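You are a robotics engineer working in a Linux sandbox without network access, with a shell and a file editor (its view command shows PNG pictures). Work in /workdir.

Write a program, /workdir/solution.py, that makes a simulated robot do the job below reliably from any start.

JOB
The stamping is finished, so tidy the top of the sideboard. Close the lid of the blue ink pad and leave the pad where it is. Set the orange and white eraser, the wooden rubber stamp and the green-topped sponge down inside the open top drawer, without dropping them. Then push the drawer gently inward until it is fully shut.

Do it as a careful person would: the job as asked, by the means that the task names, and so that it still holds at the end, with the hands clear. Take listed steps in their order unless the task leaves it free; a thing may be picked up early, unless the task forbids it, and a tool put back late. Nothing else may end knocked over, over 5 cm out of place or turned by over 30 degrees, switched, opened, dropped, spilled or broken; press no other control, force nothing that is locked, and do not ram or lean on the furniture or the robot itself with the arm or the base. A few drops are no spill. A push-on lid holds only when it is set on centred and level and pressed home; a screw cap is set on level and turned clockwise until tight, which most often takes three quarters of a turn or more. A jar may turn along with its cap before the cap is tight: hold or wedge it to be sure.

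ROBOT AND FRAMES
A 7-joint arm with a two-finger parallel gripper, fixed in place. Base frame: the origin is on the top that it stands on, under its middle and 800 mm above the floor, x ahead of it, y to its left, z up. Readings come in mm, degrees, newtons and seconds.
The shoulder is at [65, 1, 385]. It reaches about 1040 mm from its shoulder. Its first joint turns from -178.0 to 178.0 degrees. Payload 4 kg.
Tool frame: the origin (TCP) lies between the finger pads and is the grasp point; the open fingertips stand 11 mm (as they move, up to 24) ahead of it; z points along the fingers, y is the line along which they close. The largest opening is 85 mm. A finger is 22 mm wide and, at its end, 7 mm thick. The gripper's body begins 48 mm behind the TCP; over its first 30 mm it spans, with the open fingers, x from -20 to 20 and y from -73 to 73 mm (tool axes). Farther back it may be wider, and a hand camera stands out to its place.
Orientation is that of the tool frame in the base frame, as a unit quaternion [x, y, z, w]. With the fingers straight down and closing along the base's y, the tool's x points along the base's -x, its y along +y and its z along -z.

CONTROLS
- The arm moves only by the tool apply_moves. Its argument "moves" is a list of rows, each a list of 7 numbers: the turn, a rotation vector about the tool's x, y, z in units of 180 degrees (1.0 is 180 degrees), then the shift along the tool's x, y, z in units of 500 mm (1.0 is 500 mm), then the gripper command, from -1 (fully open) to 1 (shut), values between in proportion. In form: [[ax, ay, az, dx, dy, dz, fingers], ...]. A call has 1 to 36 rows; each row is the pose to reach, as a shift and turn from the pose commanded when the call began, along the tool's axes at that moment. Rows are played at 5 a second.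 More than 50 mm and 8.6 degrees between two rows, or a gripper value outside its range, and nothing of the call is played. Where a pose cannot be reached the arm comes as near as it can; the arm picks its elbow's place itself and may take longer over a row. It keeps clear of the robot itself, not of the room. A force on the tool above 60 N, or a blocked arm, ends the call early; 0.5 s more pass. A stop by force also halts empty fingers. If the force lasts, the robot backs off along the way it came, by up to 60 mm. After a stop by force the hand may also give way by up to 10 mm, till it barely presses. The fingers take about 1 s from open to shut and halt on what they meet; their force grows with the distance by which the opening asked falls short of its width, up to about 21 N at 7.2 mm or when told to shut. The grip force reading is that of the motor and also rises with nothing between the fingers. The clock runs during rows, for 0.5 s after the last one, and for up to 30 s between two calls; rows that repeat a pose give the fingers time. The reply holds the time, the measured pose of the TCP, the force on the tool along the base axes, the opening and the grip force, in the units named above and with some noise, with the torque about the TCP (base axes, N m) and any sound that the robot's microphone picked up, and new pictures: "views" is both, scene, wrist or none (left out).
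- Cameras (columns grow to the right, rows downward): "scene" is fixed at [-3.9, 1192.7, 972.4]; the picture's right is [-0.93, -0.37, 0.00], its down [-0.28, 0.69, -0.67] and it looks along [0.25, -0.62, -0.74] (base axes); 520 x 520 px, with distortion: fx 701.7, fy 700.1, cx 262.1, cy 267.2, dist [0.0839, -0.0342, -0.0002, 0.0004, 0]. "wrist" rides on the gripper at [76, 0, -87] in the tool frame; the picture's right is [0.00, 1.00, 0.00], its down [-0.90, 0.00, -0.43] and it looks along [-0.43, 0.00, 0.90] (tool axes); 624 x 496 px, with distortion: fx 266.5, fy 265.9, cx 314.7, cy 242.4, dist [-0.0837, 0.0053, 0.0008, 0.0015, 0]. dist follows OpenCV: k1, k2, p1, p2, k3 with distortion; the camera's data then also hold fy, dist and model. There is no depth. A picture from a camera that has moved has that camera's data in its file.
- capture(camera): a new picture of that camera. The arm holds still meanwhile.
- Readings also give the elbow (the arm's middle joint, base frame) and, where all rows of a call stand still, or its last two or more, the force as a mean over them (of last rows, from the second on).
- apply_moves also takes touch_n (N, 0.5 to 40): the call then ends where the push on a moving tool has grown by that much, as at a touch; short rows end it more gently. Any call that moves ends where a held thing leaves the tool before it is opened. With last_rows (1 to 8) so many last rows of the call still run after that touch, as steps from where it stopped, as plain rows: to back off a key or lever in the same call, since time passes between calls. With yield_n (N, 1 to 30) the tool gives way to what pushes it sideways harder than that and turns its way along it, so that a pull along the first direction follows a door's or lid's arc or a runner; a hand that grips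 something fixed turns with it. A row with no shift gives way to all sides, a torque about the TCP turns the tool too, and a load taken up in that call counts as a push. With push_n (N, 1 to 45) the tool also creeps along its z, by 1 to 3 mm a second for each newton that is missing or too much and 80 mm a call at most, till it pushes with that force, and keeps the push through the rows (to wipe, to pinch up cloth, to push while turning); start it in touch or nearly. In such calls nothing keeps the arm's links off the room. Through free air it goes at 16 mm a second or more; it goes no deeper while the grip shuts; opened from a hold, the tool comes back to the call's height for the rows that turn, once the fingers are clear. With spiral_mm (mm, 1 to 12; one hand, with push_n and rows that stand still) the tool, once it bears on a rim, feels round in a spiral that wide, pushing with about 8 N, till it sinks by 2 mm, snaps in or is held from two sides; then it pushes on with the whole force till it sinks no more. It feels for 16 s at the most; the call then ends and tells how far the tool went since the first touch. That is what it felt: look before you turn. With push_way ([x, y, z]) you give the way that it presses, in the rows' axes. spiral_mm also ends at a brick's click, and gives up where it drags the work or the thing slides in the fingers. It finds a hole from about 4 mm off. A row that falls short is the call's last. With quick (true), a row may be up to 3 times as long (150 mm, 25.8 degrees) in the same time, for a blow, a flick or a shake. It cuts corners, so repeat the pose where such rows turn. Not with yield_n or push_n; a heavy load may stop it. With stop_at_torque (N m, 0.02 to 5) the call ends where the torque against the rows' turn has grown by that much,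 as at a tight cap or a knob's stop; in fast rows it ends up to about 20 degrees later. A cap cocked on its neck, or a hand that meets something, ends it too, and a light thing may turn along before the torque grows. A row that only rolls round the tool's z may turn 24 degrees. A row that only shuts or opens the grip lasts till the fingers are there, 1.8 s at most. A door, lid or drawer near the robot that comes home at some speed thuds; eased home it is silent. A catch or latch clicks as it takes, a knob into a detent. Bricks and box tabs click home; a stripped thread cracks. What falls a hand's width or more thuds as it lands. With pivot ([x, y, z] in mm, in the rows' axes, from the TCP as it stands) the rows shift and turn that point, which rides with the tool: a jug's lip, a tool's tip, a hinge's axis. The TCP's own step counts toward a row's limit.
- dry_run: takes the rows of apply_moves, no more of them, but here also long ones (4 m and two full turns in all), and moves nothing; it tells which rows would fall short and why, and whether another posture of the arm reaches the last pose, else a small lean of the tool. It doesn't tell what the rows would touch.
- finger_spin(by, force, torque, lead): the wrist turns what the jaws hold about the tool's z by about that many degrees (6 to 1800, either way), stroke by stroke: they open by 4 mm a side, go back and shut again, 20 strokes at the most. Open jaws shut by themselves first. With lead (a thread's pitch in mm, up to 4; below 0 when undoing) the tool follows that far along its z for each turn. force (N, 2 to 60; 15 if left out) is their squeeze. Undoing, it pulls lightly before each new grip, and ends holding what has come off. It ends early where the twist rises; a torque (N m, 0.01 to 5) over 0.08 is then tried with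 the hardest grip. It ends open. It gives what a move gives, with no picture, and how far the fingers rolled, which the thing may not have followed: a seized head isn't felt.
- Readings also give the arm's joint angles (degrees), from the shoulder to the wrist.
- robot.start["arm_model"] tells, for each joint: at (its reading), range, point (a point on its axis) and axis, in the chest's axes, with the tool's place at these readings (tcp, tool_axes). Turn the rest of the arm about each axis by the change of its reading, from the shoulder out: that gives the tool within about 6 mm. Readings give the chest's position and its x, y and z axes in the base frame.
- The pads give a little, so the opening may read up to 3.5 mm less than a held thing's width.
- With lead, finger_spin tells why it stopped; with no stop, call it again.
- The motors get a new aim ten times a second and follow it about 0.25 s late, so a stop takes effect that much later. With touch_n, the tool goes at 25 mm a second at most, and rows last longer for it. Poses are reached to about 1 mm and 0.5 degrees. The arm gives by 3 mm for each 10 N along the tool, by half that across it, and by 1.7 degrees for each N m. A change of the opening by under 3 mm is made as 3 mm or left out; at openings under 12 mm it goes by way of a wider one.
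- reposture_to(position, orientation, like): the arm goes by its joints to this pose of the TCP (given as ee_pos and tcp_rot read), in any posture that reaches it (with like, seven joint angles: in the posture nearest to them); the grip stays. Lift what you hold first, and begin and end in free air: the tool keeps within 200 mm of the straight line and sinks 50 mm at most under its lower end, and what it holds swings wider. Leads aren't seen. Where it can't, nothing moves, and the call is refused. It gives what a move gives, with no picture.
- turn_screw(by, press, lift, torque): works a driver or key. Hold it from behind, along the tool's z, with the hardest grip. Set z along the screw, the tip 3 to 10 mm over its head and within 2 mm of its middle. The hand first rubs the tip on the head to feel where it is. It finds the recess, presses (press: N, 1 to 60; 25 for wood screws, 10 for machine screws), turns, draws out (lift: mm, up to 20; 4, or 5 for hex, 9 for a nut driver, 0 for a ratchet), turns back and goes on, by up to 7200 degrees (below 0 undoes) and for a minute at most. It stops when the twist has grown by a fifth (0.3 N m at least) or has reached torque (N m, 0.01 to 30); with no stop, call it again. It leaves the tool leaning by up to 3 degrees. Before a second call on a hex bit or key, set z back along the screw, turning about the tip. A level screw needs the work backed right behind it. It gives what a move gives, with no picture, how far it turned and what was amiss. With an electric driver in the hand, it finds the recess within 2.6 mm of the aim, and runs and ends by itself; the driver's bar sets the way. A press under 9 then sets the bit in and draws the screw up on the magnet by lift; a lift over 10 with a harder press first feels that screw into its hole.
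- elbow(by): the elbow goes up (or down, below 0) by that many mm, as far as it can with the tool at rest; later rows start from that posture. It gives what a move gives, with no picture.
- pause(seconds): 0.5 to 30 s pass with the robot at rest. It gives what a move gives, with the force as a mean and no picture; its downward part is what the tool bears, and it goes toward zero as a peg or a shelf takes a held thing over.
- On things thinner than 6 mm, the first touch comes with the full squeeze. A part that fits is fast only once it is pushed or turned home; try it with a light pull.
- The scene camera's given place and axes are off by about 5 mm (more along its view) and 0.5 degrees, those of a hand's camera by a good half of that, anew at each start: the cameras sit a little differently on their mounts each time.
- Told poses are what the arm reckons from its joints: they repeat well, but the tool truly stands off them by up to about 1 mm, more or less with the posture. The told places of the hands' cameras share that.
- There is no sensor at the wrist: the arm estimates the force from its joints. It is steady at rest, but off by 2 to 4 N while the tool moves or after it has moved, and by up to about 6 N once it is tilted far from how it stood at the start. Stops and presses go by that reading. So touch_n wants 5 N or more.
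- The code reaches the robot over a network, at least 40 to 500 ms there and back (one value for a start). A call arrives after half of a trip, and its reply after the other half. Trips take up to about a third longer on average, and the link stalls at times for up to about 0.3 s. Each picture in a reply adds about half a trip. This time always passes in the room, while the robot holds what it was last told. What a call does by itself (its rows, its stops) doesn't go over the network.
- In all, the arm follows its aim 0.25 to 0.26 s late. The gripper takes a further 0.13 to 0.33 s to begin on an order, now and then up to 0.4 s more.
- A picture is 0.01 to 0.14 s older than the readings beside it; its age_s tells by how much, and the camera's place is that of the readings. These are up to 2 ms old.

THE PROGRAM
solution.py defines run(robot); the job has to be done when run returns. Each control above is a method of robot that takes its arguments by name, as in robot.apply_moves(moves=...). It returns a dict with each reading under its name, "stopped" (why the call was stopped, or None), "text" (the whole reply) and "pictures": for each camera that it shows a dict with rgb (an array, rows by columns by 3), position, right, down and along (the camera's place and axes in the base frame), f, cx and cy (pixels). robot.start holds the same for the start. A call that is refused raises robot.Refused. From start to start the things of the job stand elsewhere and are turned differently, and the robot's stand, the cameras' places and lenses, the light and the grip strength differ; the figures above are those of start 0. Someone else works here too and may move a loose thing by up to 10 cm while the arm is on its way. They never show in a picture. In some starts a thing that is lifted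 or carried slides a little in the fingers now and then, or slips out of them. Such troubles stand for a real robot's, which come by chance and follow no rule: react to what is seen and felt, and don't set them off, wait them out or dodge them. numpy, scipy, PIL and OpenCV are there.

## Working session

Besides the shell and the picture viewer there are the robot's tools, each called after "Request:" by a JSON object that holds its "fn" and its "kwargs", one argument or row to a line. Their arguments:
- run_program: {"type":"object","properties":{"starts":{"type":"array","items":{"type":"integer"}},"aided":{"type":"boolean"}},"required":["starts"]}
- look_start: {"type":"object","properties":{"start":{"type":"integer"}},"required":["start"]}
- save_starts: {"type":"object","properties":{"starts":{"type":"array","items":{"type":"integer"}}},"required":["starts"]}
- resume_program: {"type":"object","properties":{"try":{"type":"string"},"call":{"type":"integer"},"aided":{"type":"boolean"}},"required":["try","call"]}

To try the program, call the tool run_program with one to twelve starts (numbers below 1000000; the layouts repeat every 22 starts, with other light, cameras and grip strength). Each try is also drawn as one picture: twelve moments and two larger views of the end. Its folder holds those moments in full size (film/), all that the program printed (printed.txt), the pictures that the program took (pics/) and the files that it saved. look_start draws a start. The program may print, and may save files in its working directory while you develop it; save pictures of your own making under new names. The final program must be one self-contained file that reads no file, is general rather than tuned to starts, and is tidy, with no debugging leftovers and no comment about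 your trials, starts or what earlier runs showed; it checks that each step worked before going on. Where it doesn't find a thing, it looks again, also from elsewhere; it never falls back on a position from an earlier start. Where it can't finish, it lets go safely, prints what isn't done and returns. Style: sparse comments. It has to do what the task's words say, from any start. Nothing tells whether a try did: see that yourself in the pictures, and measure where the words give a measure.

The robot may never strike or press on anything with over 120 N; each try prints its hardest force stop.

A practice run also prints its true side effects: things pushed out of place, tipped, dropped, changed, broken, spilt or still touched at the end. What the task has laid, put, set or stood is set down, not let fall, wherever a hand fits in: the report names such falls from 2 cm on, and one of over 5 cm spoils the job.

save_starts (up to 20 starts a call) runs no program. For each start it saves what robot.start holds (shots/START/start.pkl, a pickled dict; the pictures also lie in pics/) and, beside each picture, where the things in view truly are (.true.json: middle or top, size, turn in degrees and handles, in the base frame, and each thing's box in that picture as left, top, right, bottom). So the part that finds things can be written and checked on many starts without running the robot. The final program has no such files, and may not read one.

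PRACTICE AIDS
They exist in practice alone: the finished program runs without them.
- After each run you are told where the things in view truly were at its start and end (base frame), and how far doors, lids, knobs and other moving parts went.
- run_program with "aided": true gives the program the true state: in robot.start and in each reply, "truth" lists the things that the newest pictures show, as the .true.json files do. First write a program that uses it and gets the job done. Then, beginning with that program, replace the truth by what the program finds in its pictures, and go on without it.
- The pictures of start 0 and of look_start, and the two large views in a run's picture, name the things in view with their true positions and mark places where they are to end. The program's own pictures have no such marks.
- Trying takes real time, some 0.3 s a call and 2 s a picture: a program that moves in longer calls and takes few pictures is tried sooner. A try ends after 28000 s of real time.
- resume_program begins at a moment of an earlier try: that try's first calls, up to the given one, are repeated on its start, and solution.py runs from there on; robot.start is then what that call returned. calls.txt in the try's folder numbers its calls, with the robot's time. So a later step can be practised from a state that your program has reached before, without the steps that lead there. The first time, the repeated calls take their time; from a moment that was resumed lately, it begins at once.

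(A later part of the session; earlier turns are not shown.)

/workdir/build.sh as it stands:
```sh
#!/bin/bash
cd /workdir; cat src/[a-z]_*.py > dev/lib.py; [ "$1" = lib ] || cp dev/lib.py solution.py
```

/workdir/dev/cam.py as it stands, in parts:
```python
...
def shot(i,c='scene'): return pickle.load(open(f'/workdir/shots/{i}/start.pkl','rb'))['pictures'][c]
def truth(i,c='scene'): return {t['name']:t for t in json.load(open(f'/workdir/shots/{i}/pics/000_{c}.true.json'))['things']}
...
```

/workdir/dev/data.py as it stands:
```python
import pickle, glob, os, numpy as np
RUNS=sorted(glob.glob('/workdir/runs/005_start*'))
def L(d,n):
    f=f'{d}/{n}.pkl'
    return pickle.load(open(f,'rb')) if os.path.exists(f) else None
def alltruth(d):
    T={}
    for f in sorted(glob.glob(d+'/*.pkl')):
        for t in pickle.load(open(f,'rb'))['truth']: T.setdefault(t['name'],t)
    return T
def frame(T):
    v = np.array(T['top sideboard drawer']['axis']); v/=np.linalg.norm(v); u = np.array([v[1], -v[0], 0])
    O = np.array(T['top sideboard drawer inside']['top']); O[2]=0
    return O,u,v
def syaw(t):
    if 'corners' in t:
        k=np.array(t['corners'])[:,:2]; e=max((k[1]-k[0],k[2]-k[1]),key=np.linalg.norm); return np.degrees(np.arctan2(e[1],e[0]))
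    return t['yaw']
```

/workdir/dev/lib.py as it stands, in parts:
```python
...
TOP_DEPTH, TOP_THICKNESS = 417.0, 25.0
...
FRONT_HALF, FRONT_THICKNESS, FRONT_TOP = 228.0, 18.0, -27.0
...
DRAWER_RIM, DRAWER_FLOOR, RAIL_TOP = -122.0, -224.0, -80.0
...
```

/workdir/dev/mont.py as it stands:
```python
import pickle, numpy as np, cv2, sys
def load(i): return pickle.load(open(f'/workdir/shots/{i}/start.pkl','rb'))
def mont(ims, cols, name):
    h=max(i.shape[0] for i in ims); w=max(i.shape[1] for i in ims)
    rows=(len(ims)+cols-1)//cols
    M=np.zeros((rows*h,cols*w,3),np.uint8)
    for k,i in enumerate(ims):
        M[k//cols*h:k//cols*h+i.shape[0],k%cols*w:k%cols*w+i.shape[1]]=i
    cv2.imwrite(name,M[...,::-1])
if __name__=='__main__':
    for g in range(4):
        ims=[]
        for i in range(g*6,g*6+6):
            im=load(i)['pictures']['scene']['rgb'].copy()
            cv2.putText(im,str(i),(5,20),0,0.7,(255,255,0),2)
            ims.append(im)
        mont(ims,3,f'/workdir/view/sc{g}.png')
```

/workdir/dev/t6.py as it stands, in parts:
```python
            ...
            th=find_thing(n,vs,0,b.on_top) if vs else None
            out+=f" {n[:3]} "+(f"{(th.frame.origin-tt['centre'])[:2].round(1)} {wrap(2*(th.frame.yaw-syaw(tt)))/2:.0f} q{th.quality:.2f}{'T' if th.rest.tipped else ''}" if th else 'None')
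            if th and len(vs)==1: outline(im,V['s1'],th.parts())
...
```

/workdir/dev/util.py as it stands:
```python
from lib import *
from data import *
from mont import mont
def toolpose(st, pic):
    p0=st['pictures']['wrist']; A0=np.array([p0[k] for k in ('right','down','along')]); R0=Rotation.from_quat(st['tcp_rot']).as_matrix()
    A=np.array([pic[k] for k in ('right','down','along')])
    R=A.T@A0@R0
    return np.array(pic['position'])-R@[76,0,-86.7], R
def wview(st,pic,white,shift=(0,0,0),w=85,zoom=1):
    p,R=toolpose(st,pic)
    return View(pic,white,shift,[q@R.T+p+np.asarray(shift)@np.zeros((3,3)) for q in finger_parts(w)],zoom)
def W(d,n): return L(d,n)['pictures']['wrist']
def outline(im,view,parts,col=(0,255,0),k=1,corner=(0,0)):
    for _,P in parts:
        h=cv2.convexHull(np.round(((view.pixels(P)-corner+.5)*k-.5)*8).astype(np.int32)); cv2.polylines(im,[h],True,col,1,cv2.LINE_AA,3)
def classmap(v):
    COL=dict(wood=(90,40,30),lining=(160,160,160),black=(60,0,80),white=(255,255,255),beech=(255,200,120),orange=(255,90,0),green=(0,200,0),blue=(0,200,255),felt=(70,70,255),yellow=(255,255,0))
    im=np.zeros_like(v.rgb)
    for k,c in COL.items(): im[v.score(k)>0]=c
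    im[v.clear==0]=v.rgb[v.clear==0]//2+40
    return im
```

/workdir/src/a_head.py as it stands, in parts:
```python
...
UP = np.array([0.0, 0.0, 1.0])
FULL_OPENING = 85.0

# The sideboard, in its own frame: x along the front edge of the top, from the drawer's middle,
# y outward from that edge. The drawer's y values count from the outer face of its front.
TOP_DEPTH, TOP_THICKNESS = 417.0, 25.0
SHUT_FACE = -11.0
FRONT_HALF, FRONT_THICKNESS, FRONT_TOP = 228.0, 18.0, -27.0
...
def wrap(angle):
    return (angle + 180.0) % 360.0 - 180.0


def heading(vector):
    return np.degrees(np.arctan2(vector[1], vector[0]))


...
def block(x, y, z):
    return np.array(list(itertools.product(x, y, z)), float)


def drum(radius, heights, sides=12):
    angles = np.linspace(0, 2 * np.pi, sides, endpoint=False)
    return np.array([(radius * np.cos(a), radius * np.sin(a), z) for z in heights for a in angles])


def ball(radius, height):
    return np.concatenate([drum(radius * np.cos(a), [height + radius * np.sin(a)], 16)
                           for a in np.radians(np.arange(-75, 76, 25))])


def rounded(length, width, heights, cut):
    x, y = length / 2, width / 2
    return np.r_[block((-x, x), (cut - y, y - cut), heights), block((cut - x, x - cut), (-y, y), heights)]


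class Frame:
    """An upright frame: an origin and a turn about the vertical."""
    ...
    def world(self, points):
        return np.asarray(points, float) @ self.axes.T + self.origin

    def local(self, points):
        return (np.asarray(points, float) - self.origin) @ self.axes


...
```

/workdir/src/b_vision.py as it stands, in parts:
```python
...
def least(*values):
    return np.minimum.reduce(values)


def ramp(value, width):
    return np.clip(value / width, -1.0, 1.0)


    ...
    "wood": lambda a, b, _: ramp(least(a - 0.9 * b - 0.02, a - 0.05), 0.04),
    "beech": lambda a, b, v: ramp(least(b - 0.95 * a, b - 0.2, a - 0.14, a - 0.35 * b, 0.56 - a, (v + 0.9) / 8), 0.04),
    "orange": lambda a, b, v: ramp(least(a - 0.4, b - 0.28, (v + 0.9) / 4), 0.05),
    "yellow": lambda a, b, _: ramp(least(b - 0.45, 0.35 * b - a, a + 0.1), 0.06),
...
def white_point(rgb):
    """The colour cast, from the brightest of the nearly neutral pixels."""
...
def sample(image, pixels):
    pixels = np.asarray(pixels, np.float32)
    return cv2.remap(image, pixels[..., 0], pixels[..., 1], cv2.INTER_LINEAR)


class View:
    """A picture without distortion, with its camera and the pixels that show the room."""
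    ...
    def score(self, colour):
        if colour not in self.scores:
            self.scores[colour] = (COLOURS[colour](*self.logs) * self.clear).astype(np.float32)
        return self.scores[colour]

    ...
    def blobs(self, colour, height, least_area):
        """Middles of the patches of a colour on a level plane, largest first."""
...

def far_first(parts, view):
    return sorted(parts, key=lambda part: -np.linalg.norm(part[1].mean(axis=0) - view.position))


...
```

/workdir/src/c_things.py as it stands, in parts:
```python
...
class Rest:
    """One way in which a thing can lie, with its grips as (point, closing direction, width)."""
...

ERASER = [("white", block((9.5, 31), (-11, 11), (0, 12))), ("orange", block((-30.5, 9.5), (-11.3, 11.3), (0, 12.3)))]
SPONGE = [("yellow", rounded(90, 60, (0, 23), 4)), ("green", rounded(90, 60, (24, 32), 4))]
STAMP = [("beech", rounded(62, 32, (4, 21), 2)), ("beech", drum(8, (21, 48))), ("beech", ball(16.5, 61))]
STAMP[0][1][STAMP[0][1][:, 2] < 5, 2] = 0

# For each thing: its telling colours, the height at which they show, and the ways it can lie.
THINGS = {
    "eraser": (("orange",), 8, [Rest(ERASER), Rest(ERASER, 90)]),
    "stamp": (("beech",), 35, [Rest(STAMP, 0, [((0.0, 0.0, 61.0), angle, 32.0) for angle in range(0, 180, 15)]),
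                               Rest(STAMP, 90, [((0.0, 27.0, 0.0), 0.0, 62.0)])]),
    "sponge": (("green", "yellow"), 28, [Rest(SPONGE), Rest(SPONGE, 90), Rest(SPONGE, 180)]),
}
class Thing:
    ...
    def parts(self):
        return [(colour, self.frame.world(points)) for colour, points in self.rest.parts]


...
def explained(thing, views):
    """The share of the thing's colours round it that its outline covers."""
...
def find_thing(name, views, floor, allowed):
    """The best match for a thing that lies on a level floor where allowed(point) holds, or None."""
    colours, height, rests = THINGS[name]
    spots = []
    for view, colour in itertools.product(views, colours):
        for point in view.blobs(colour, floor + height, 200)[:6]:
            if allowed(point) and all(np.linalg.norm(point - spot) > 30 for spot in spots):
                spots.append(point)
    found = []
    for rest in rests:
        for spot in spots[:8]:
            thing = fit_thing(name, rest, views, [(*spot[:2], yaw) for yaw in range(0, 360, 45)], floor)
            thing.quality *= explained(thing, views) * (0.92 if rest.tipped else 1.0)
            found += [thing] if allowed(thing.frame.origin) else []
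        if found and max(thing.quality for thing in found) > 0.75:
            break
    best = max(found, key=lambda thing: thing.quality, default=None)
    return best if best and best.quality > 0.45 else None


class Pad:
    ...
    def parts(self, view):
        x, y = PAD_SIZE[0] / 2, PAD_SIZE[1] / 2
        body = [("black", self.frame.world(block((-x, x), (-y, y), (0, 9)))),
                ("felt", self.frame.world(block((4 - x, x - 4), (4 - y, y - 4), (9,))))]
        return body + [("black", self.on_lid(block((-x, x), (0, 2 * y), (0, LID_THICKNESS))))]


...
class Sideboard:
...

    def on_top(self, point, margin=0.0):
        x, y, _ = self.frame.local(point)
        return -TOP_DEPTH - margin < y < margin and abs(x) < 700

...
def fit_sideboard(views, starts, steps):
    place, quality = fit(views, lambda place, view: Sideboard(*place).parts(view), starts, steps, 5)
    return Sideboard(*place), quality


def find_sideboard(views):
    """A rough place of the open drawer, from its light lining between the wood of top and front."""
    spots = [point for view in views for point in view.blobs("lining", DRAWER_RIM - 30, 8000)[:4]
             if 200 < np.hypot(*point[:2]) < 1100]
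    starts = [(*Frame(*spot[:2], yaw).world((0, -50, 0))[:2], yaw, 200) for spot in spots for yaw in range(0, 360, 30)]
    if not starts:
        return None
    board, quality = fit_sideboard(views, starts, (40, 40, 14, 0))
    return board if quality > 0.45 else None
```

View /workdir/view/a.png

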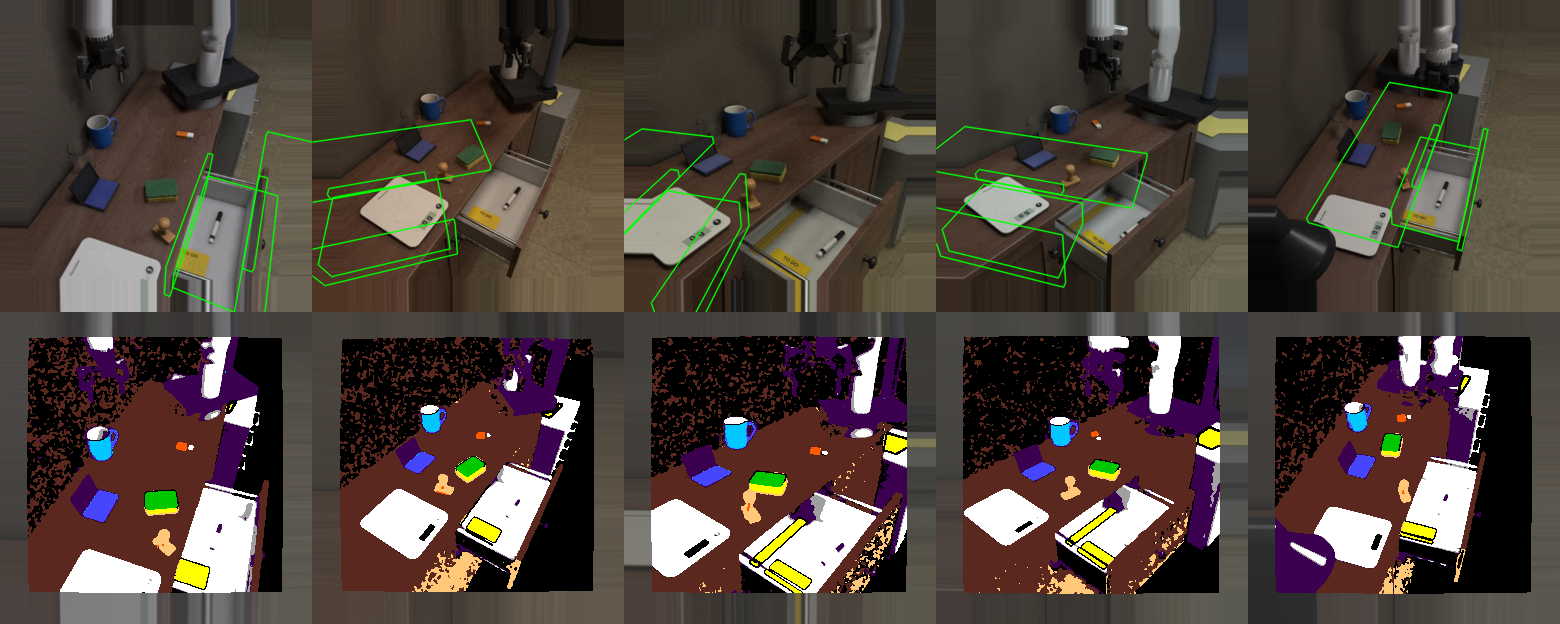

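```bash
cd /workdir; python - <<'E'
s=open('src/c_things.py').read()
a=s.index("def find_sideboard")
s=s[:a]+'''def find_sideboards(view):
    """Places where the open drawer may be, the likeliest first: a light lining between the top and a front."""
    found = []
    for spot in view.blobs("lining", DRAWER_RIM - 30, 6000)[:5]:
        frames = [Frame(*Frame(*spot[:2], yaw).world((0, -60, 0))[:2], yaw) for yaw in range(0, 360, 6)]
        starts = [(*frame.origin[:2], frame.yaw, 200) for frame in frames if -TOP_DEPTH < frame.local((0, 0, 0))[1] < 0]
        if starts and 250 < np.hypot(*spot[:2]) < 1100:
            board, quality = fit_sideboard([view], starts, (30, 30, 6, 0))
            found += [(quality + board.setting(view), board)] if board.on_top((0, 0, 0)) else []
    return [board for rank, board in sorted(found, key=lambda item: -item[0]) if rank > 0.8]
'''
s=s.replace('''    def on_top(self, point''','''    def setting(self, view):
        """From -1 to 1: whether there is wood where the top should be, and none on the floor before the drawer."""
        top = block(range(-300, 201, 25), range(-380, -10, 25), (0,))
        floor = block(range(-200, 201, 25), self.face + np.arange(30, 200, 25), (DRAWER_FLOOR - 30, FRONT_TOP))
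        means = []
        for points in (top, floor):
            pixels = view.pixels(self.frame.world(points))[None]
            means.append(sample(view.score("wood"), pixels).sum() / max(sample(view.clear, pixels).sum(), 5))
        return (means[0] - means[1]) / 2

    def on_top(self, point''')
s=s.replace('''STAMP = [("beech", rounded(62, 32, (4, 21), 2)), ("beech", drum(8, (21, 48))), ("beech", ball(16.5, 61))]
STAMP[0][1][STAMP[0][1][:, 2] < 5, 2] = 0
''','''STAMP = [(None, rounded(58, 28, (0, 4), 2)), ("beech", rounded(60, 30, (4, 20), 2)),
         ("beech", drum(8, (20, 48))), ("beech", ball(16, 61))]
''')
open('src/c_things.py','w').write(s)
E
./build.sh lib; cd dev; cat > t12.py <<'E'
from util import *
import cam,time
for i in range(40):
    p=cam.shot(i); T=cam.truth(i); t=time.time()
    v=View(p,white_point(p['rgb']),zoom=0.5); bs=find_sideboards(v)
    O,u,vv=frame(T); yaw=heading(u); E0=O-20*vv
    print(i,[(*Frame(*E0[:2],yaw).local(b.frame.origin)[:2].round().astype(int).tolist(),int(wrap(b.frame.yaw-yaw)),round(float(b.setting(v)),1)) for b in bs],round(time.time()-t,1),end=' | ')
print()
SH=pickle.load(open('sh.pkl','rb')); ims=[];ims2=[]
for d in RUNS[1:]:
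    st=L(d,'start'); wh=white_point(W(d,'s1')['rgb']); T=alltruth(d)
    for n,tn,key in (('stamp','rubber stamp','tamp'),('eraser','eraser','aser')):
        V=wview(st,W(d,key),wh,SH[d]); tt=T[tn]; th=Thing(n,THINGS[n][2][0],Frame(*tt['centre'][:2],tt['yaw']))
        c=V.pixels(np.array(tt['centre'])).astype(int); h=60 if n=='stamp' else 40; k=70/h; c=np.clip(c,h,V.size-h)-h
        for src,l in ((V.rgb,ims),(classmap(V),ims2)):
            im=cv2.resize(src[c[1]:c[1]+2*h,c[0]:c[0]+2*h],(140,140),interpolation=cv2.INTER_CUBIC); outline(im,V,th.parts(),k=k,corner=c); l.append(im)
mont(ims[0::2]+ims2[0::2]+ims[1::2]+ims2[1::2],11,'/workdir/view/a.png')
E
python t12.py
```

```text
0 [(-3, 21, 0, 0.5), (-9, 21, 1, 0.5)] 0.4 | 1 [] 0.3 | 2 [(-93, 18, 0, 0.8)] 0.5 | 3 [(22, -3, -4, 0.6), (12, -6, -6, 0.6)] 0.3 | 4 [(28, 14, 0, 0.6), (24, 13, 0, 0.6)] 0.4 | 5 [(-36, 12, 0, 0.4)] 0.2 | 6 [(-39, 17, 0, 0.6)] 0.4 | 7 [(9, 5, -1, 0.7), (10, 2, 0, 0.7)] 0.4 | 8 [(-31, 16, 2, 0.8), (-11, 15, 0, 0.8)] 0.4 | 9 [(-35, 15, 0, 0.4), (-39, 13, 0, 0.4)] 0.4 | 10 [(6, 22, 0, 0.7), (4, 19, 0, 0.7)] 0.4 | 11 [(-27, 5, 3, 0.8), (-27, 7, 3, 0.8)] 0.3 | 12 [(-12, 19, 0, 0.7), (-9, 16, 0, 0.7)] 0.5 | 13 [(4, 20, -1, 0.8)] 0.2 | 14 [(2, 30, 0, 0.4), (0, 28, 0, 0.3)] 0.3 | 15 [] 0.4 | 16 [(32, 11, -1, 0.8), (32, 13, 0, 0.8)] 0.3 | 17 [(-29, 4, 3, 0.7)] 0.4 | 18 [(10, 0, -3, 0.8)] 0.5 | 19 [(12, 14, -1, 0.7)] 0.3 | 20 [(-28, 19, 0, 0.4), (-20, 19, 0, 0.3)] 0.4 | 21 [(-24, 14, 0, 0.8), (-25, 15, 0, 0.8)] 0.5 | 22 [(10, 12, 0, 0.2), (11, 13, 0, 0.1)] 0.4 | 23 [(-37, 10, 0, 0.9)] 0.4 | 24 [(-32, 2, 3, 0.7)] 0.3 | 25 [(-35, 28, 0, 0.8)] 0.4 | 26 [(7, 16, 0, 0.4), (6, 15, 0, 0.4)] 0.4 | 27 [(-9, 15, 0, 0.3)] 0.2 | 28 [(-1, 17, 0, 0.5), (1, 17, 0, 0.5)] 0.3 | 29 [(-44, -13, 3, 0.5)] 0.2 | 30 [(-35, 16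, 0, 0.5), (-13, 15, 0, 0.5)] 0.3 | 31 [(4, 2, -4, 0.8), (3, 0, -3, 0.8)] 0.5 | 32 [(-18, 9, 0, 0.8)] 0.5 | 33 [(-55, 14, 0, 0.8)] 0.4 | 34 [(20, 23, -1, 0.7), (20, 25, 0, 0.6)] 0.4 | 35 [(6, 9, 0, 0.8)] 0.4 | 36 [(23, -4, -2, 0.6)] 0.3 | 37 [(-42, 11, 0, 0.7)] 0.2 | 38 [(14, 25, -1, 0.3), (13, 28, 0, 0.3)] 0.3 | 39 [(-58, -10, 0, 0.6)] 0.4 | 
```

View /workdir/view/a.png

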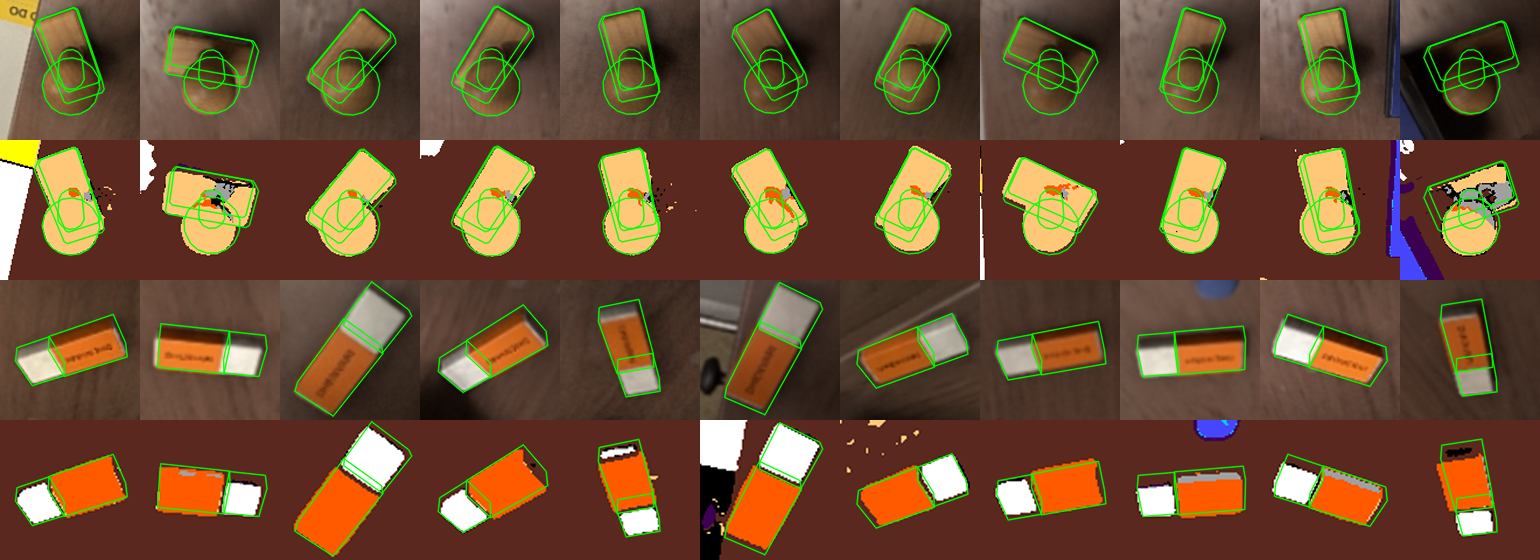

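```bash
cd /workdir/dev; cat > t13.py <<'E'
from util import *
import cam,time
ims=[]
for i in (1,15,22,27):
    p=cam.shot(i); T=cam.truth(i)
    view=View(p,white_point(p['rgb']),zoom=0.5)
    O,u,vv=frame(T); yaw=heading(u); E0=O-20*vv; im=classmap(view)
    for spot in view.blobs("lining", DRAWER_RIM - 30, 6000)[:5]:
        frames = [Frame(*Frame(*spot[:2], yaw).world((0, -60, 0))[:2], yaw) for yaw in range(0, 360, 6)]
        starts = [(*frame.origin[:2], frame.yaw, 200) for frame in frames if -TOP_DEPTH < frame.local((0, 0, 0))[1] < 0]
        if starts and 250 < np.hypot(*spot[:2]) < 1100:
            b, q = fit_sideboard([view], starts, (30, 30, 6, 0))
            print(i,Frame(*E0[:2],yaw).local(b.frame.origin)[:2].round(),int(wrap(b.frame.yaw-yaw)),round(q,2),round(b.setting(view),2),b.on_top((0,0,0))); outline(im,view,b.parts(view)[:2])
    ims.append(im)
mont(ims,4,'/workdir/view/a.png')
E
python t13.py
```

```text
1 [ -875. -1054.] -119 0.66 -0.1 False
1 [-3. 12.] 0 0.78 -0.01 True
1 [ 401. -255.] 33 0.64 -0.12 False
1 [-1019.  -692.] -126 0.65 0.23 False
15 [  2. 187.] 177 0.77 -0.51 False
15 [-1492.   -98.] -176 0.19 -0.3 False
15 [ 303. -271.] -30 0.61 0.29 False
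15 [-774.  339.] 21 0.0 -0.49 False
22 [10. 12.] 0 0.74 0.15 True
22 [ 372. -351.] 177 0.72 0.19 False
22 [11. 13.] 0 0.74 0.14 True
22 [-900. -798.] -115 0.39 -0.04 False
27 [-9. 15.] 0 0.76 0.25 True
27 [ 392. -260.] 43 0.74 0.0 False
```

View /workdir/view/a.png

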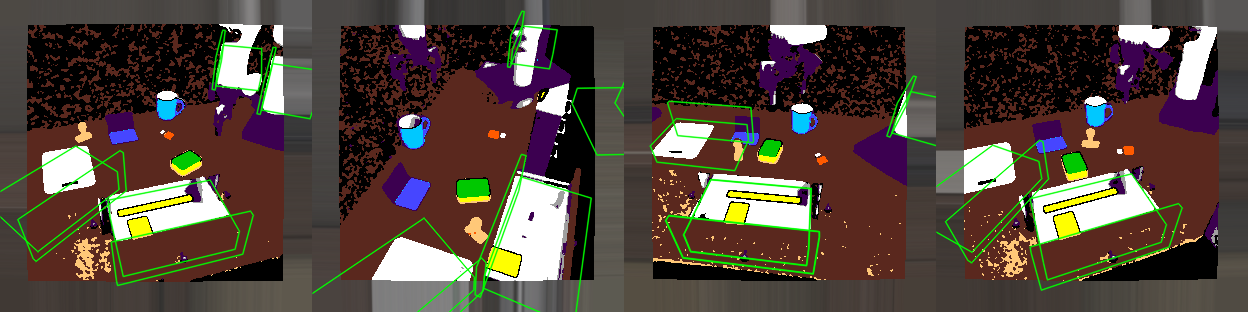

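```bash
cd /workdir; python - <<'E'
s=open('src/c_things.py').read()
a=s.index("def find_sideboards")
s=s[:a]+'''def find_sideboards(view):
    """Places where the open drawer may be, the likeliest first: a light lining between the top and a front."""
    found = []
    spots = [spot for spot in view.blobs("lining", DRAWER_RIM - 30, 6000) if 250 < np.hypot(*spot[:2]) < 1100]
    for spot, side in itertools.product(spots[:4], (1, -1)):
        frames = [Frame(*Frame(*spot[:2], yaw).world((0, -60, 0))[:2], yaw) for yaw in range(0, 360, 6)]
        bases = [frame.local((0, 0, 0)) for frame in frames]
        starts = [(*frame.origin[:2], frame.yaw, 200) for frame, base in zip(frames, bases)
                  if -TOP_DEPTH < base[1] < 0 < side * base[0]]
        if starts:
            board, quality = fit_sideboard([view], starts, (30, 30, 6, 0))
            found += [(quality + board.setting(view), board)] if board.on_top((0, 0, 0)) else []
    return [board for rank, board in sorted(found, key=lambda item: -item[0]) if rank > 0.7]
'''
s=s.replace('''        floor = block(range(-200, 201, 25), self.face + np.arange(30, 200, 25), (DRAWER_FLOOR - 30, FRONT_TOP))''','''        floor = block(range(-600, 601, 60), self.face + np.arange(60, 600, 60), (ROOM_FLOOR,))''')
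s=s.replace('''ERASER = [("white", block((9.5, 31), (-11, 11), (0, 12))), ("orange", block((-30.5, 9.5), (-11.3, 11.3), (0, 12.3)))]
''','''def eraser_parts(width, height):
    across = (-width / 2, width / 2)
    return [(None, block((-31, -28), across, (0, height))), ("orange", block((-28, 10), across, (0, height))),
            (None, block((10, 31), across, (0, height - 2))), ("white", block((10, 31), across, (height - 2, height)))]


''').replace("[Rest(ERASER), Rest(ERASER, 90)]","[Rest(eraser_parts(22, 12)), Rest(eraser_parts(12, 22))]")
s=s.replace("thing.quality *= explained(thing, views) * (0.92 if rest.tipped else 1.0)","thing.quality *= explained(thing, views) * (1.0 if rest is rests[0] else 0.92)")
open('src/c_things.py','w').write(s)
s=open('src/a_head.py').read()
s=s.replace("FULL_OPENING = 85.0\n","FULL_OPENING = 85.0\nROOM_FLOOR = -800.0\n").replace("SHUT_FACE = -11.0","SHUT_FACE = -10.0")
open('src/a_head.py','w').write(s)
s=open('src/b_vision.py').read()
s=s.replace('"orange": lambda a, b, v: ramp(least(a - 0.4, b - 0.28, (v + 0.9) / 4), 0.05)','"orange": lambda a, b, v: ramp(least(a - 0.42, b - 0.28, (v + 1.3) / 4), 0.05)')
s=s.replace('"beech": lambda a, b, v: ramp(least(b - 0.95 * a, b - 0.2, a - 0.14, a - 0.35 * b, 0.56 - a, (v + 0.9) / 8), 0.04)','"beech": lambda a, b, v: ramp(least(b - 0.95 * a, b - 0.2, a - 0.14, a - 0.35 * b, 0.6 - a, (v + 1.2) / 8), 0.04)')
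s=s.replace('''def far_first(parts, view):
    return sorted(parts, key=lambda part: -np.linalg.norm(part[1].mean(axis=0) - view.position))
''','''def far_first(parts, view):
    return sorted(parts, key=lambda part: (part[0] is not None, -np.linalg.norm(part[1].mean(axis=0) - view.position)))
''')
open('src/b_vision.py','w').write(s)
E
./build.sh lib; cd dev; python - <<'E'
from util import *
import cam,time
for i in range(40):
    p=cam.shot(i); T=cam.truth(i); t=time.time()
    v=View(p,white_point(p['rgb']),zoom=0.5); bs=find_sideboards(v)
    O,u,vv=frame(T); yaw=heading(u); E0=O-20*vv
    print(i,[(*Frame(*E0[:2],yaw).local(b.frame.origin)[:2].round().astype(int).tolist(),int(wrap(b.frame.yaw-yaw)),round(float(b.setting(v)),1)) for b in bs[:1]],len(bs),end=' | ')
E
sed -i "s/'T' if th.rest.tipped/'T' if th.rest is not THINGS[n][2][0]/" t6.py; python t6.py
```

```text
0 [(-3, 21, 0, 0.5)] 2 | 1 [(1, 12, 0, 0.3)] 1 | 2 [(-93, 17, 0, 0.8)] 2 | 3 [(13, 2, -3, 0.3)] 2 | 4 [(30, 2, -2, 0.4)] 2 | 5 [(-31, 10, -1, 0.3)] 1 | 6 [(-463, 81, 36, 0.8)] 2 | 7 [(8, 6, 0, 0.8)] 2 | 8 [(-38, 14, 0, 0.9)] 1 | 9 [(-43, 12, 0, 0.2)] 2 | 10 [(4, 20, 0, 0.3)] 2 | 11 [(-28, 5, 2, 0.8)] 2 | 12 [(-5, 17, 1, 0.8)] 1 | 13 [(5, 18, -1, 0.8)] 2 | 14 [(-3, 26, 0, 0.3)] 2 | 15 [(-7, 24, -3, 0.6)] 1 | 16 [(31, 11, 0, 0.8)] 2 | 17 [(-29, 4, 3, 0.8)] 1 | 18 [(2, 0, -3, 0.6)] 1 | 19 [(13, 10, -1, 0.5)] 2 | 20 [(-23, 17, 0, 0.3)] 3 | 21 [(-18, 12, 0, 0.8)] 2 | 22 [(9, 12, 0, 0.3)] 2 | 23 [(-39, 8, 1, 0.9)] 1 | 24 [(-24, 1, 3, 0.8)] 1 | 25 [(-26, 25, 0, 0.8)] 1 | 26 [(7, 16, 0, 0.3)] 2 | 27 [(-17, 15, 0, 0.3)] 1 | 28 [(-1, 15, 0, 0.3)] 2 | 29 [(-48, -12, 2, 0.3)] 3 | 30 [(-33, 10, 1, 0.3)] 2 | 31 [(-1, -4, -6, 0.9)] 2 | 32 [(11, 8, 0, 0.6)] 1 | 33 [(-56, 13, 0, 0.8)] 1 | 34 [(20, 25, 0, 0.3)] 2 | 35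 [(6, 7, 1, 0.8)] 1 | 36 [(20, -4, -2, 0.7)] 1 | 37 [(-45, 11, 0, 0.3)] 1 | 38 [(13, 28, 0, 0.3)] 2 | 39 [(-67, -13, 0, 0.6)] 2 | 45 board [2.7 1.1] 0.1 face 213.1 q0.61 | pad [1.1 0.1] 0.0 106 108 q0.84
    era [-2.7  0.5] 3 q0.67 era None sta [-3.6  0.5] 0 q0.97 sta [-1.4 -0.3] -1 q0.91 spo [-1.1  0.5] -0 q0.88 spo None 1.3
46 board [-4.5 -0.4] 0.2 face 210.6 q0.62 | pad [-1.1  0.6] 0.0 108 108 q0.83
    era [ 1.  -0.2] -4 q0.68 era [ 1.3 -1. ] -4 q0.81 sta [-0.6 -0.3] 2 q0.88 sta [ 0.7 -0.2] 0 q0.92 spo [0.1 0.2] 0 q0.97 spo [ 1.5 -1. ] 0 q0.96 1.2
47 board [-6.8  2.2] 0.1 face 215.8 q0.71 | pad [0.5 0.2] 0.0 108 108 q0.86
    era [-0.6  3.4] 3 q0.74 era [-0.7  3.2] 3 q0.82 sta [0.1 5.2] 1 q0.84 sta [-0.9  2.7] 1 q0.80 spo [-1.1  4.5] 1 q0.95 spo [0.7 2.6] -0 q0.95 1.1
49 board [-4.2 -0. ] 0.3 face 212.5 q0.60 | pad [2.1 0. ] 0.0 109 107 q0.84
    era [-1.7  0.3] 2 q0.64 era [-2.2 -0.3] 1 q0.87 sta [-1.7  1.1] 0 q0.83 sta [-1.5  0.2] 1 q0.91 spo [-3.1 -0.1] 0 q0.88 spo [-1.3  0.6] 0 q0.96 1.1
52 board [-5.8 -1.6] -0.4 face 211.4 q0.74 | pad [1.  1.6] 0.0 108 108 q0.86
    era [1.5 0.1] -2 q0.54 era [ 0.5 -0.4] -4 q0.75 sta [-0.6 -1.8] 0 q0.85 sta [ 0.8 -0.6] 3 q0.86 spo [-0.9  0.2] -0 q0.95 spo [0.6 0.3] -0 q0.96 1.0
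53 board [-5.8 -2.7] 0.0 face 210.8 q0.71 | pad [0.4 1.7] 0.8 108 107 q0.83
    era [ 0.5 -0. ] 3 q0.55 era [-0.2  0.6] 1 q0.53 sta [-0.1  0.5] 0 q0.70 sta [ 1.2 -0.5] 0 q0.91 spo [ 1.4 -0.6] 1 q0.92 spo [ 1.  -0.2] 0 q0.97 1.5
57 board [-3.7 -0.5] -0.3 face 211.5 q0.73 | pad [-0.6 -0.4] 0.0 108 108 q0.84
    era [ 2.7 -0. ] 2 q0.74 era [1.4 0.7] 2 q0.88 sta [ 1.4 -0.5] 3 q0.78 sta [ 1.1 -0.3] -1 q0.89 spo [ 1.7 -0. ] -0 q0.95 spo [ 0.5 -1.8] -0 q0.96 1.2
58 board [ 4.  -0.8] 0.2 face 211.7 q0.71 | pad [-1.5  0.5] 0.0 108 108 q0.86
    era [4.1 3.1] 0 q0.57 era [-0.   2.6] 5 q0.85 sta [1.5 1.7] 1 q0.77 sta [0.7 1.6] 1 q0.89 spo [1.1 3.8] -0 q0.94 spo [0.2 1.9] -0 q0.94 1.4
59 board [-4.2  0. ] 0.0 face 213.0 q0.72 | pad [-1.2 -1. ] 0.0 106 106 q0.86
    era [ 2.5 -2.4] -4 q0.72 era [ 1.6 -1.9] -5 q0.85 sta [ 3.1 -0. ] 1 q0.80 sta [ 2.1 -0.9] -5 q0.86 spo [ 2.  -0.2] -1 q0.93 spo [ 1.  -1.5] -1 q0.97 1.2
61 board [-6.4 -1.1] -0.3 face 210.9 q0.72 | pad [-0.8  2.2] 0.0 107 107 q0.88
    era [-3.2 -0.4] 0 q0.77 era [-2.4  0.6] 0 q0.73 sta [-1.9 -0.3] -1 q0.79 sta [ 0.3 -0.2] 1 q0.88 spo [-1.  -0.7] -1 q0.92 spo [ 0.3 -0.1] -1 q0.96 0.9
62 board [-3.   2.2] 0.0 face 214.8 q0.74 | pad [ 0.5 -1.9] 0.0 108 107 q0.86
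    era [3.6 1.9] -2 q0.76 era [1.2 1.3] -1 q0.80 sta [1.8 2.9] 1 q0.70 sta [0.4 2.1] -2 q0.89 spo [2.5 2.1] 0 q0.89 spo [1.7 2.7] 0 q0.96 1.4
63 board [-4.1  1.5] 0.6 face 213.5 q0.69 | pad [2.  0.1] 0.0 108 106 q0.83
    era [0.2 2.1] -4 q0.56 era [0.2 1.8] 1 q0.53 sta None sta None spo [0.6 2. ] 0 q0.93 spo [0.5 0.6] 0 q0.96 1.4
```

```bash
cd /workdir
cd dev; cat > t14.py <<'E'
from util import *
import time
st=L(RUNS[0],'start'); print([(j['range']) for j in st['arm_model']['joints']] if 'joints' in st['arm_model'] else st['arm_model']); print(st['text'][-400:] if 'text' in st else st.keys())
SH=pickle.load(open('sh.pkl','rb'))
def ortho(view,frame,xs,ys,z,image):
    X,Y=np.meshgrid(xs,ys); return sample(image,view.pixels(frame.world(np.dstack([X,Y,0*X+z]))))
ims=[];ims2=[]
for d in RUNS:
    st=L(d,'start'); wh=white_point(W(d,'s1')['rgb']); T=alltruth(d); O,u,v=frame(T); yaw=heading(u); F=Frame(*(O-20*v)[:2],yaw)
    V={n:wview(st,W(d,n),wh,SH[d]) for n in ('s1','s2','s3')}
    xs=np.arange(-520,300,2.); ys=np.arange(-460,40,2.); tot=0;cnt=0
    g=np.arange(-24,25)*2.; X,Y=np.meshgrid(g,g); ring=np.exp(-((np.hypot(X,Y)-38.5)/2.5)**2); ring/=ring.sum(); th=np.arctan2(Y,X)
    for n in V:
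        im=ortho(V[n],F,xs,ys,92,V[n].logs[2]); cl=ortho(V[n],F,xs,ys,92,V[n].clear).astype(np.float32)
        gx,gy=cv2.Sobel(im,-1,1,0)/8,cv2.Sobel(im,-1,0,1)/8; nrm=cl/(gx**2+gy**2+0.02**2)
        tot=tot+cv2.filter2D((gx**2-gy**2)*nrm,-1,ring*np.cos(2*th))+cv2.filter2D(2*gx*gy*nrm,-1,ring*np.sin(2*th)); cnt=cnt+cv2.filter2D(cl,-1,ring)
    S=tot/np.maximum(cnt,1.0); pk=[]; S2=S.copy()
    for k in range(4):
        j,i=np.unravel_index(S2.argmax(),S.shape); pk.append((int(xs[i]),int(ys[j]),round(float(S2[j,i]),2),round(float(cnt[j,i]),1))); cv2.circle(S2,(int(i),int(j)),25,0,-1)
    print(d[-2:],pk,[F.local(T[k]['centre'])[:2].round().astype(int).tolist() for k in ('mug','tumbler') if k in T])
    xs=np.arange(-190,191,1.); ys=np.arange(-20,190,1.)
    ims.append(ortho(V['s1'],F,xs,ys,-220,V['s1'].rgb))
    im=ortho(V['s1'],F,xs,ys,-220,V['s1'].logs[2]); gx,gy=cv2.Sobel(im,-1,1,0)/8,cv2.Sobel(im,-1,0,1)/8
    ims2.append(np.dstack([np.clip(np.hypot(gx,gy)/0.03*255,0,255).astype(np.uint8)]*3))
mont(ims[:4]+ims2[:4]+ims[4:8]+ims2[4:8],4,'/workdir/view/a.png')
E
python t14.py
```

```text
{'at': [2.29, 33.7, -32.54, 99.6, 21.91, 53.07, 136.23], 'range': [[-175.0, 175.0], [-126.0, 126.0], [-175.0, 175.0], [2.0, 145.0], [-175.0, 175.0], [-117.0, 117.0], [-175.0, 175.0]], 'point': [[60.0, 0.0, -128.3], [60.2, -5.4, 0.0], [177.1, -7.1, 175.1], [290.7, 2.9, 352.0], [408.0, 123.5, 228.8], [469.0, 182.3, 165.3], [469.0, 182.6, -2.2]], 'axis': [[0.0, 0.0, 1.0], [-0.04, 0.9992, 0.0], [-0.5544, -0.0222, -0.8319], [-0.4808, 0.8245, 0.2984], [-0.5774, -0.5538, 0.5999], [-0.6924, 0.7216, -0.0002], [-0.0009, -0.0007, 1.0]], 'slides': [False, False, False, False, False, False, False], 'tcp': [469.2, 182.7, -144.2], 'tool_axes': [[-1.0, -0.0009, -0.0009], [-0.0009, 1.0, 0.0007], [0.0009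, 0.0007, -1.0]]}
time: 0.0
ee_pos: [469.1, 182.5, 240.6]
tcp_rot: [0.0, 1.0, 0.0, 0.001]
ft_force: [0.0, 0.0, 0.0]
torque: [0.0, 0.0, 0.0]
opening: 85.0
gripper_force: 0.0
joint angles: [2.3, 33.7, -32.5, 99.6, 21.9, 53.1, 136.2]
elbow: [291.1, 2.9, 736.9]
chest position: [-0.1, -0.0, 384.7]
chest axes: [[1.0, -0.0002, 0.0], [0.0002, 1.0, 0.0], [0.0, 0.0, 1.0]]
45 [(-136, -380, 0.87, 1.2), (-10, -380, 0.61, 1.8), (-510, -162, 0.5, 1.0), (90, -326, 0.35, 1.0)] [[-150, -372], [-11, -382]]
46 [(-198, -326, 0.86, 1.5), (-72, -324, 0.7, 1.7), (-444, -168, 0.45, 1.0), (-274, -322, 0.4, 1.0)] [[-213, -317], [-72, -327]]
47 [(-260, -324, 0.88, 1.0), (-134, -322, 0.61, 1.4), (-402, -216, 0.5, 1.0), (-496, -116, 0.48, 1.0)] [[-276, -317], [-136, -327]]
49 [(-136, -294, 0.91, 1.6), (-10, -292, 0.69, 1.6), (-510, -216, 0.5, 1.0), (220, -92, 0.32, 0.9)] [[-149, -286], [-11, -296]]
52 [(-136, -364, 0.88, 1.2), (-10, -362, 0.64, 1.7), (-512, -162, 0.47, 1.0), (66, -304, 0.33, 1.0)] [[-150, -353], [-10, -363]]
53 [(-266, -328, 0.91, 1.0), (-140, -326, 0.58, 1.4), (-510, -166, 0.51, 1.0), (-314, -102, 0.37, 1.0)] [[-282, -317], [-142, -327]]
57 [(-256, -326, 0.88, 1.2), (-130, -326, 0.62, 1.3), (-458, -74, 0.43, 1.0), (226, -92, 0.36, 1.0)] [[-272, -317], [-132, -328]]
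58 [(-230, -326, 0.86, 1.5), (-106, -324, 0.69, 1.4), (-456, -214, 0.43, 1.0), (-436, -290, 0.32, 1.0)] [[-248, -317], [-109, -328]]
59 [(-132, -382, 0.87, 1.3), (-6, -380, 0.58, 1.8), (-506, -76, 0.47, 1.0), (-364, -168, 0.38, 1.0)] [[-149, -374], [-9, -384]]
61 [(-136, -362, 0.85, 1.1), (-10, -362, 0.62, 1.8), (-496, -116, 0.47, 1.0), (-404, -226, 0.44, 1.0)] [[-150, -353], [-10, -363]]
62 [(-258, -324, 0.9, 1.1), (-130, -324, 0.58, 1.3), (-398, -224, 0.48, 1.0), (-490, -118, 0.42, 1.0)] [[-276, -317], [-135, -327]]
63 [(-258, -324, 0.89, 1.0), (-132, -324, 0.58, 1.3), (-402, -222, 0.47, 1.0), (-494, -118, 0.46, 1.0)] [[-275, -317], [-135, -327]]
```

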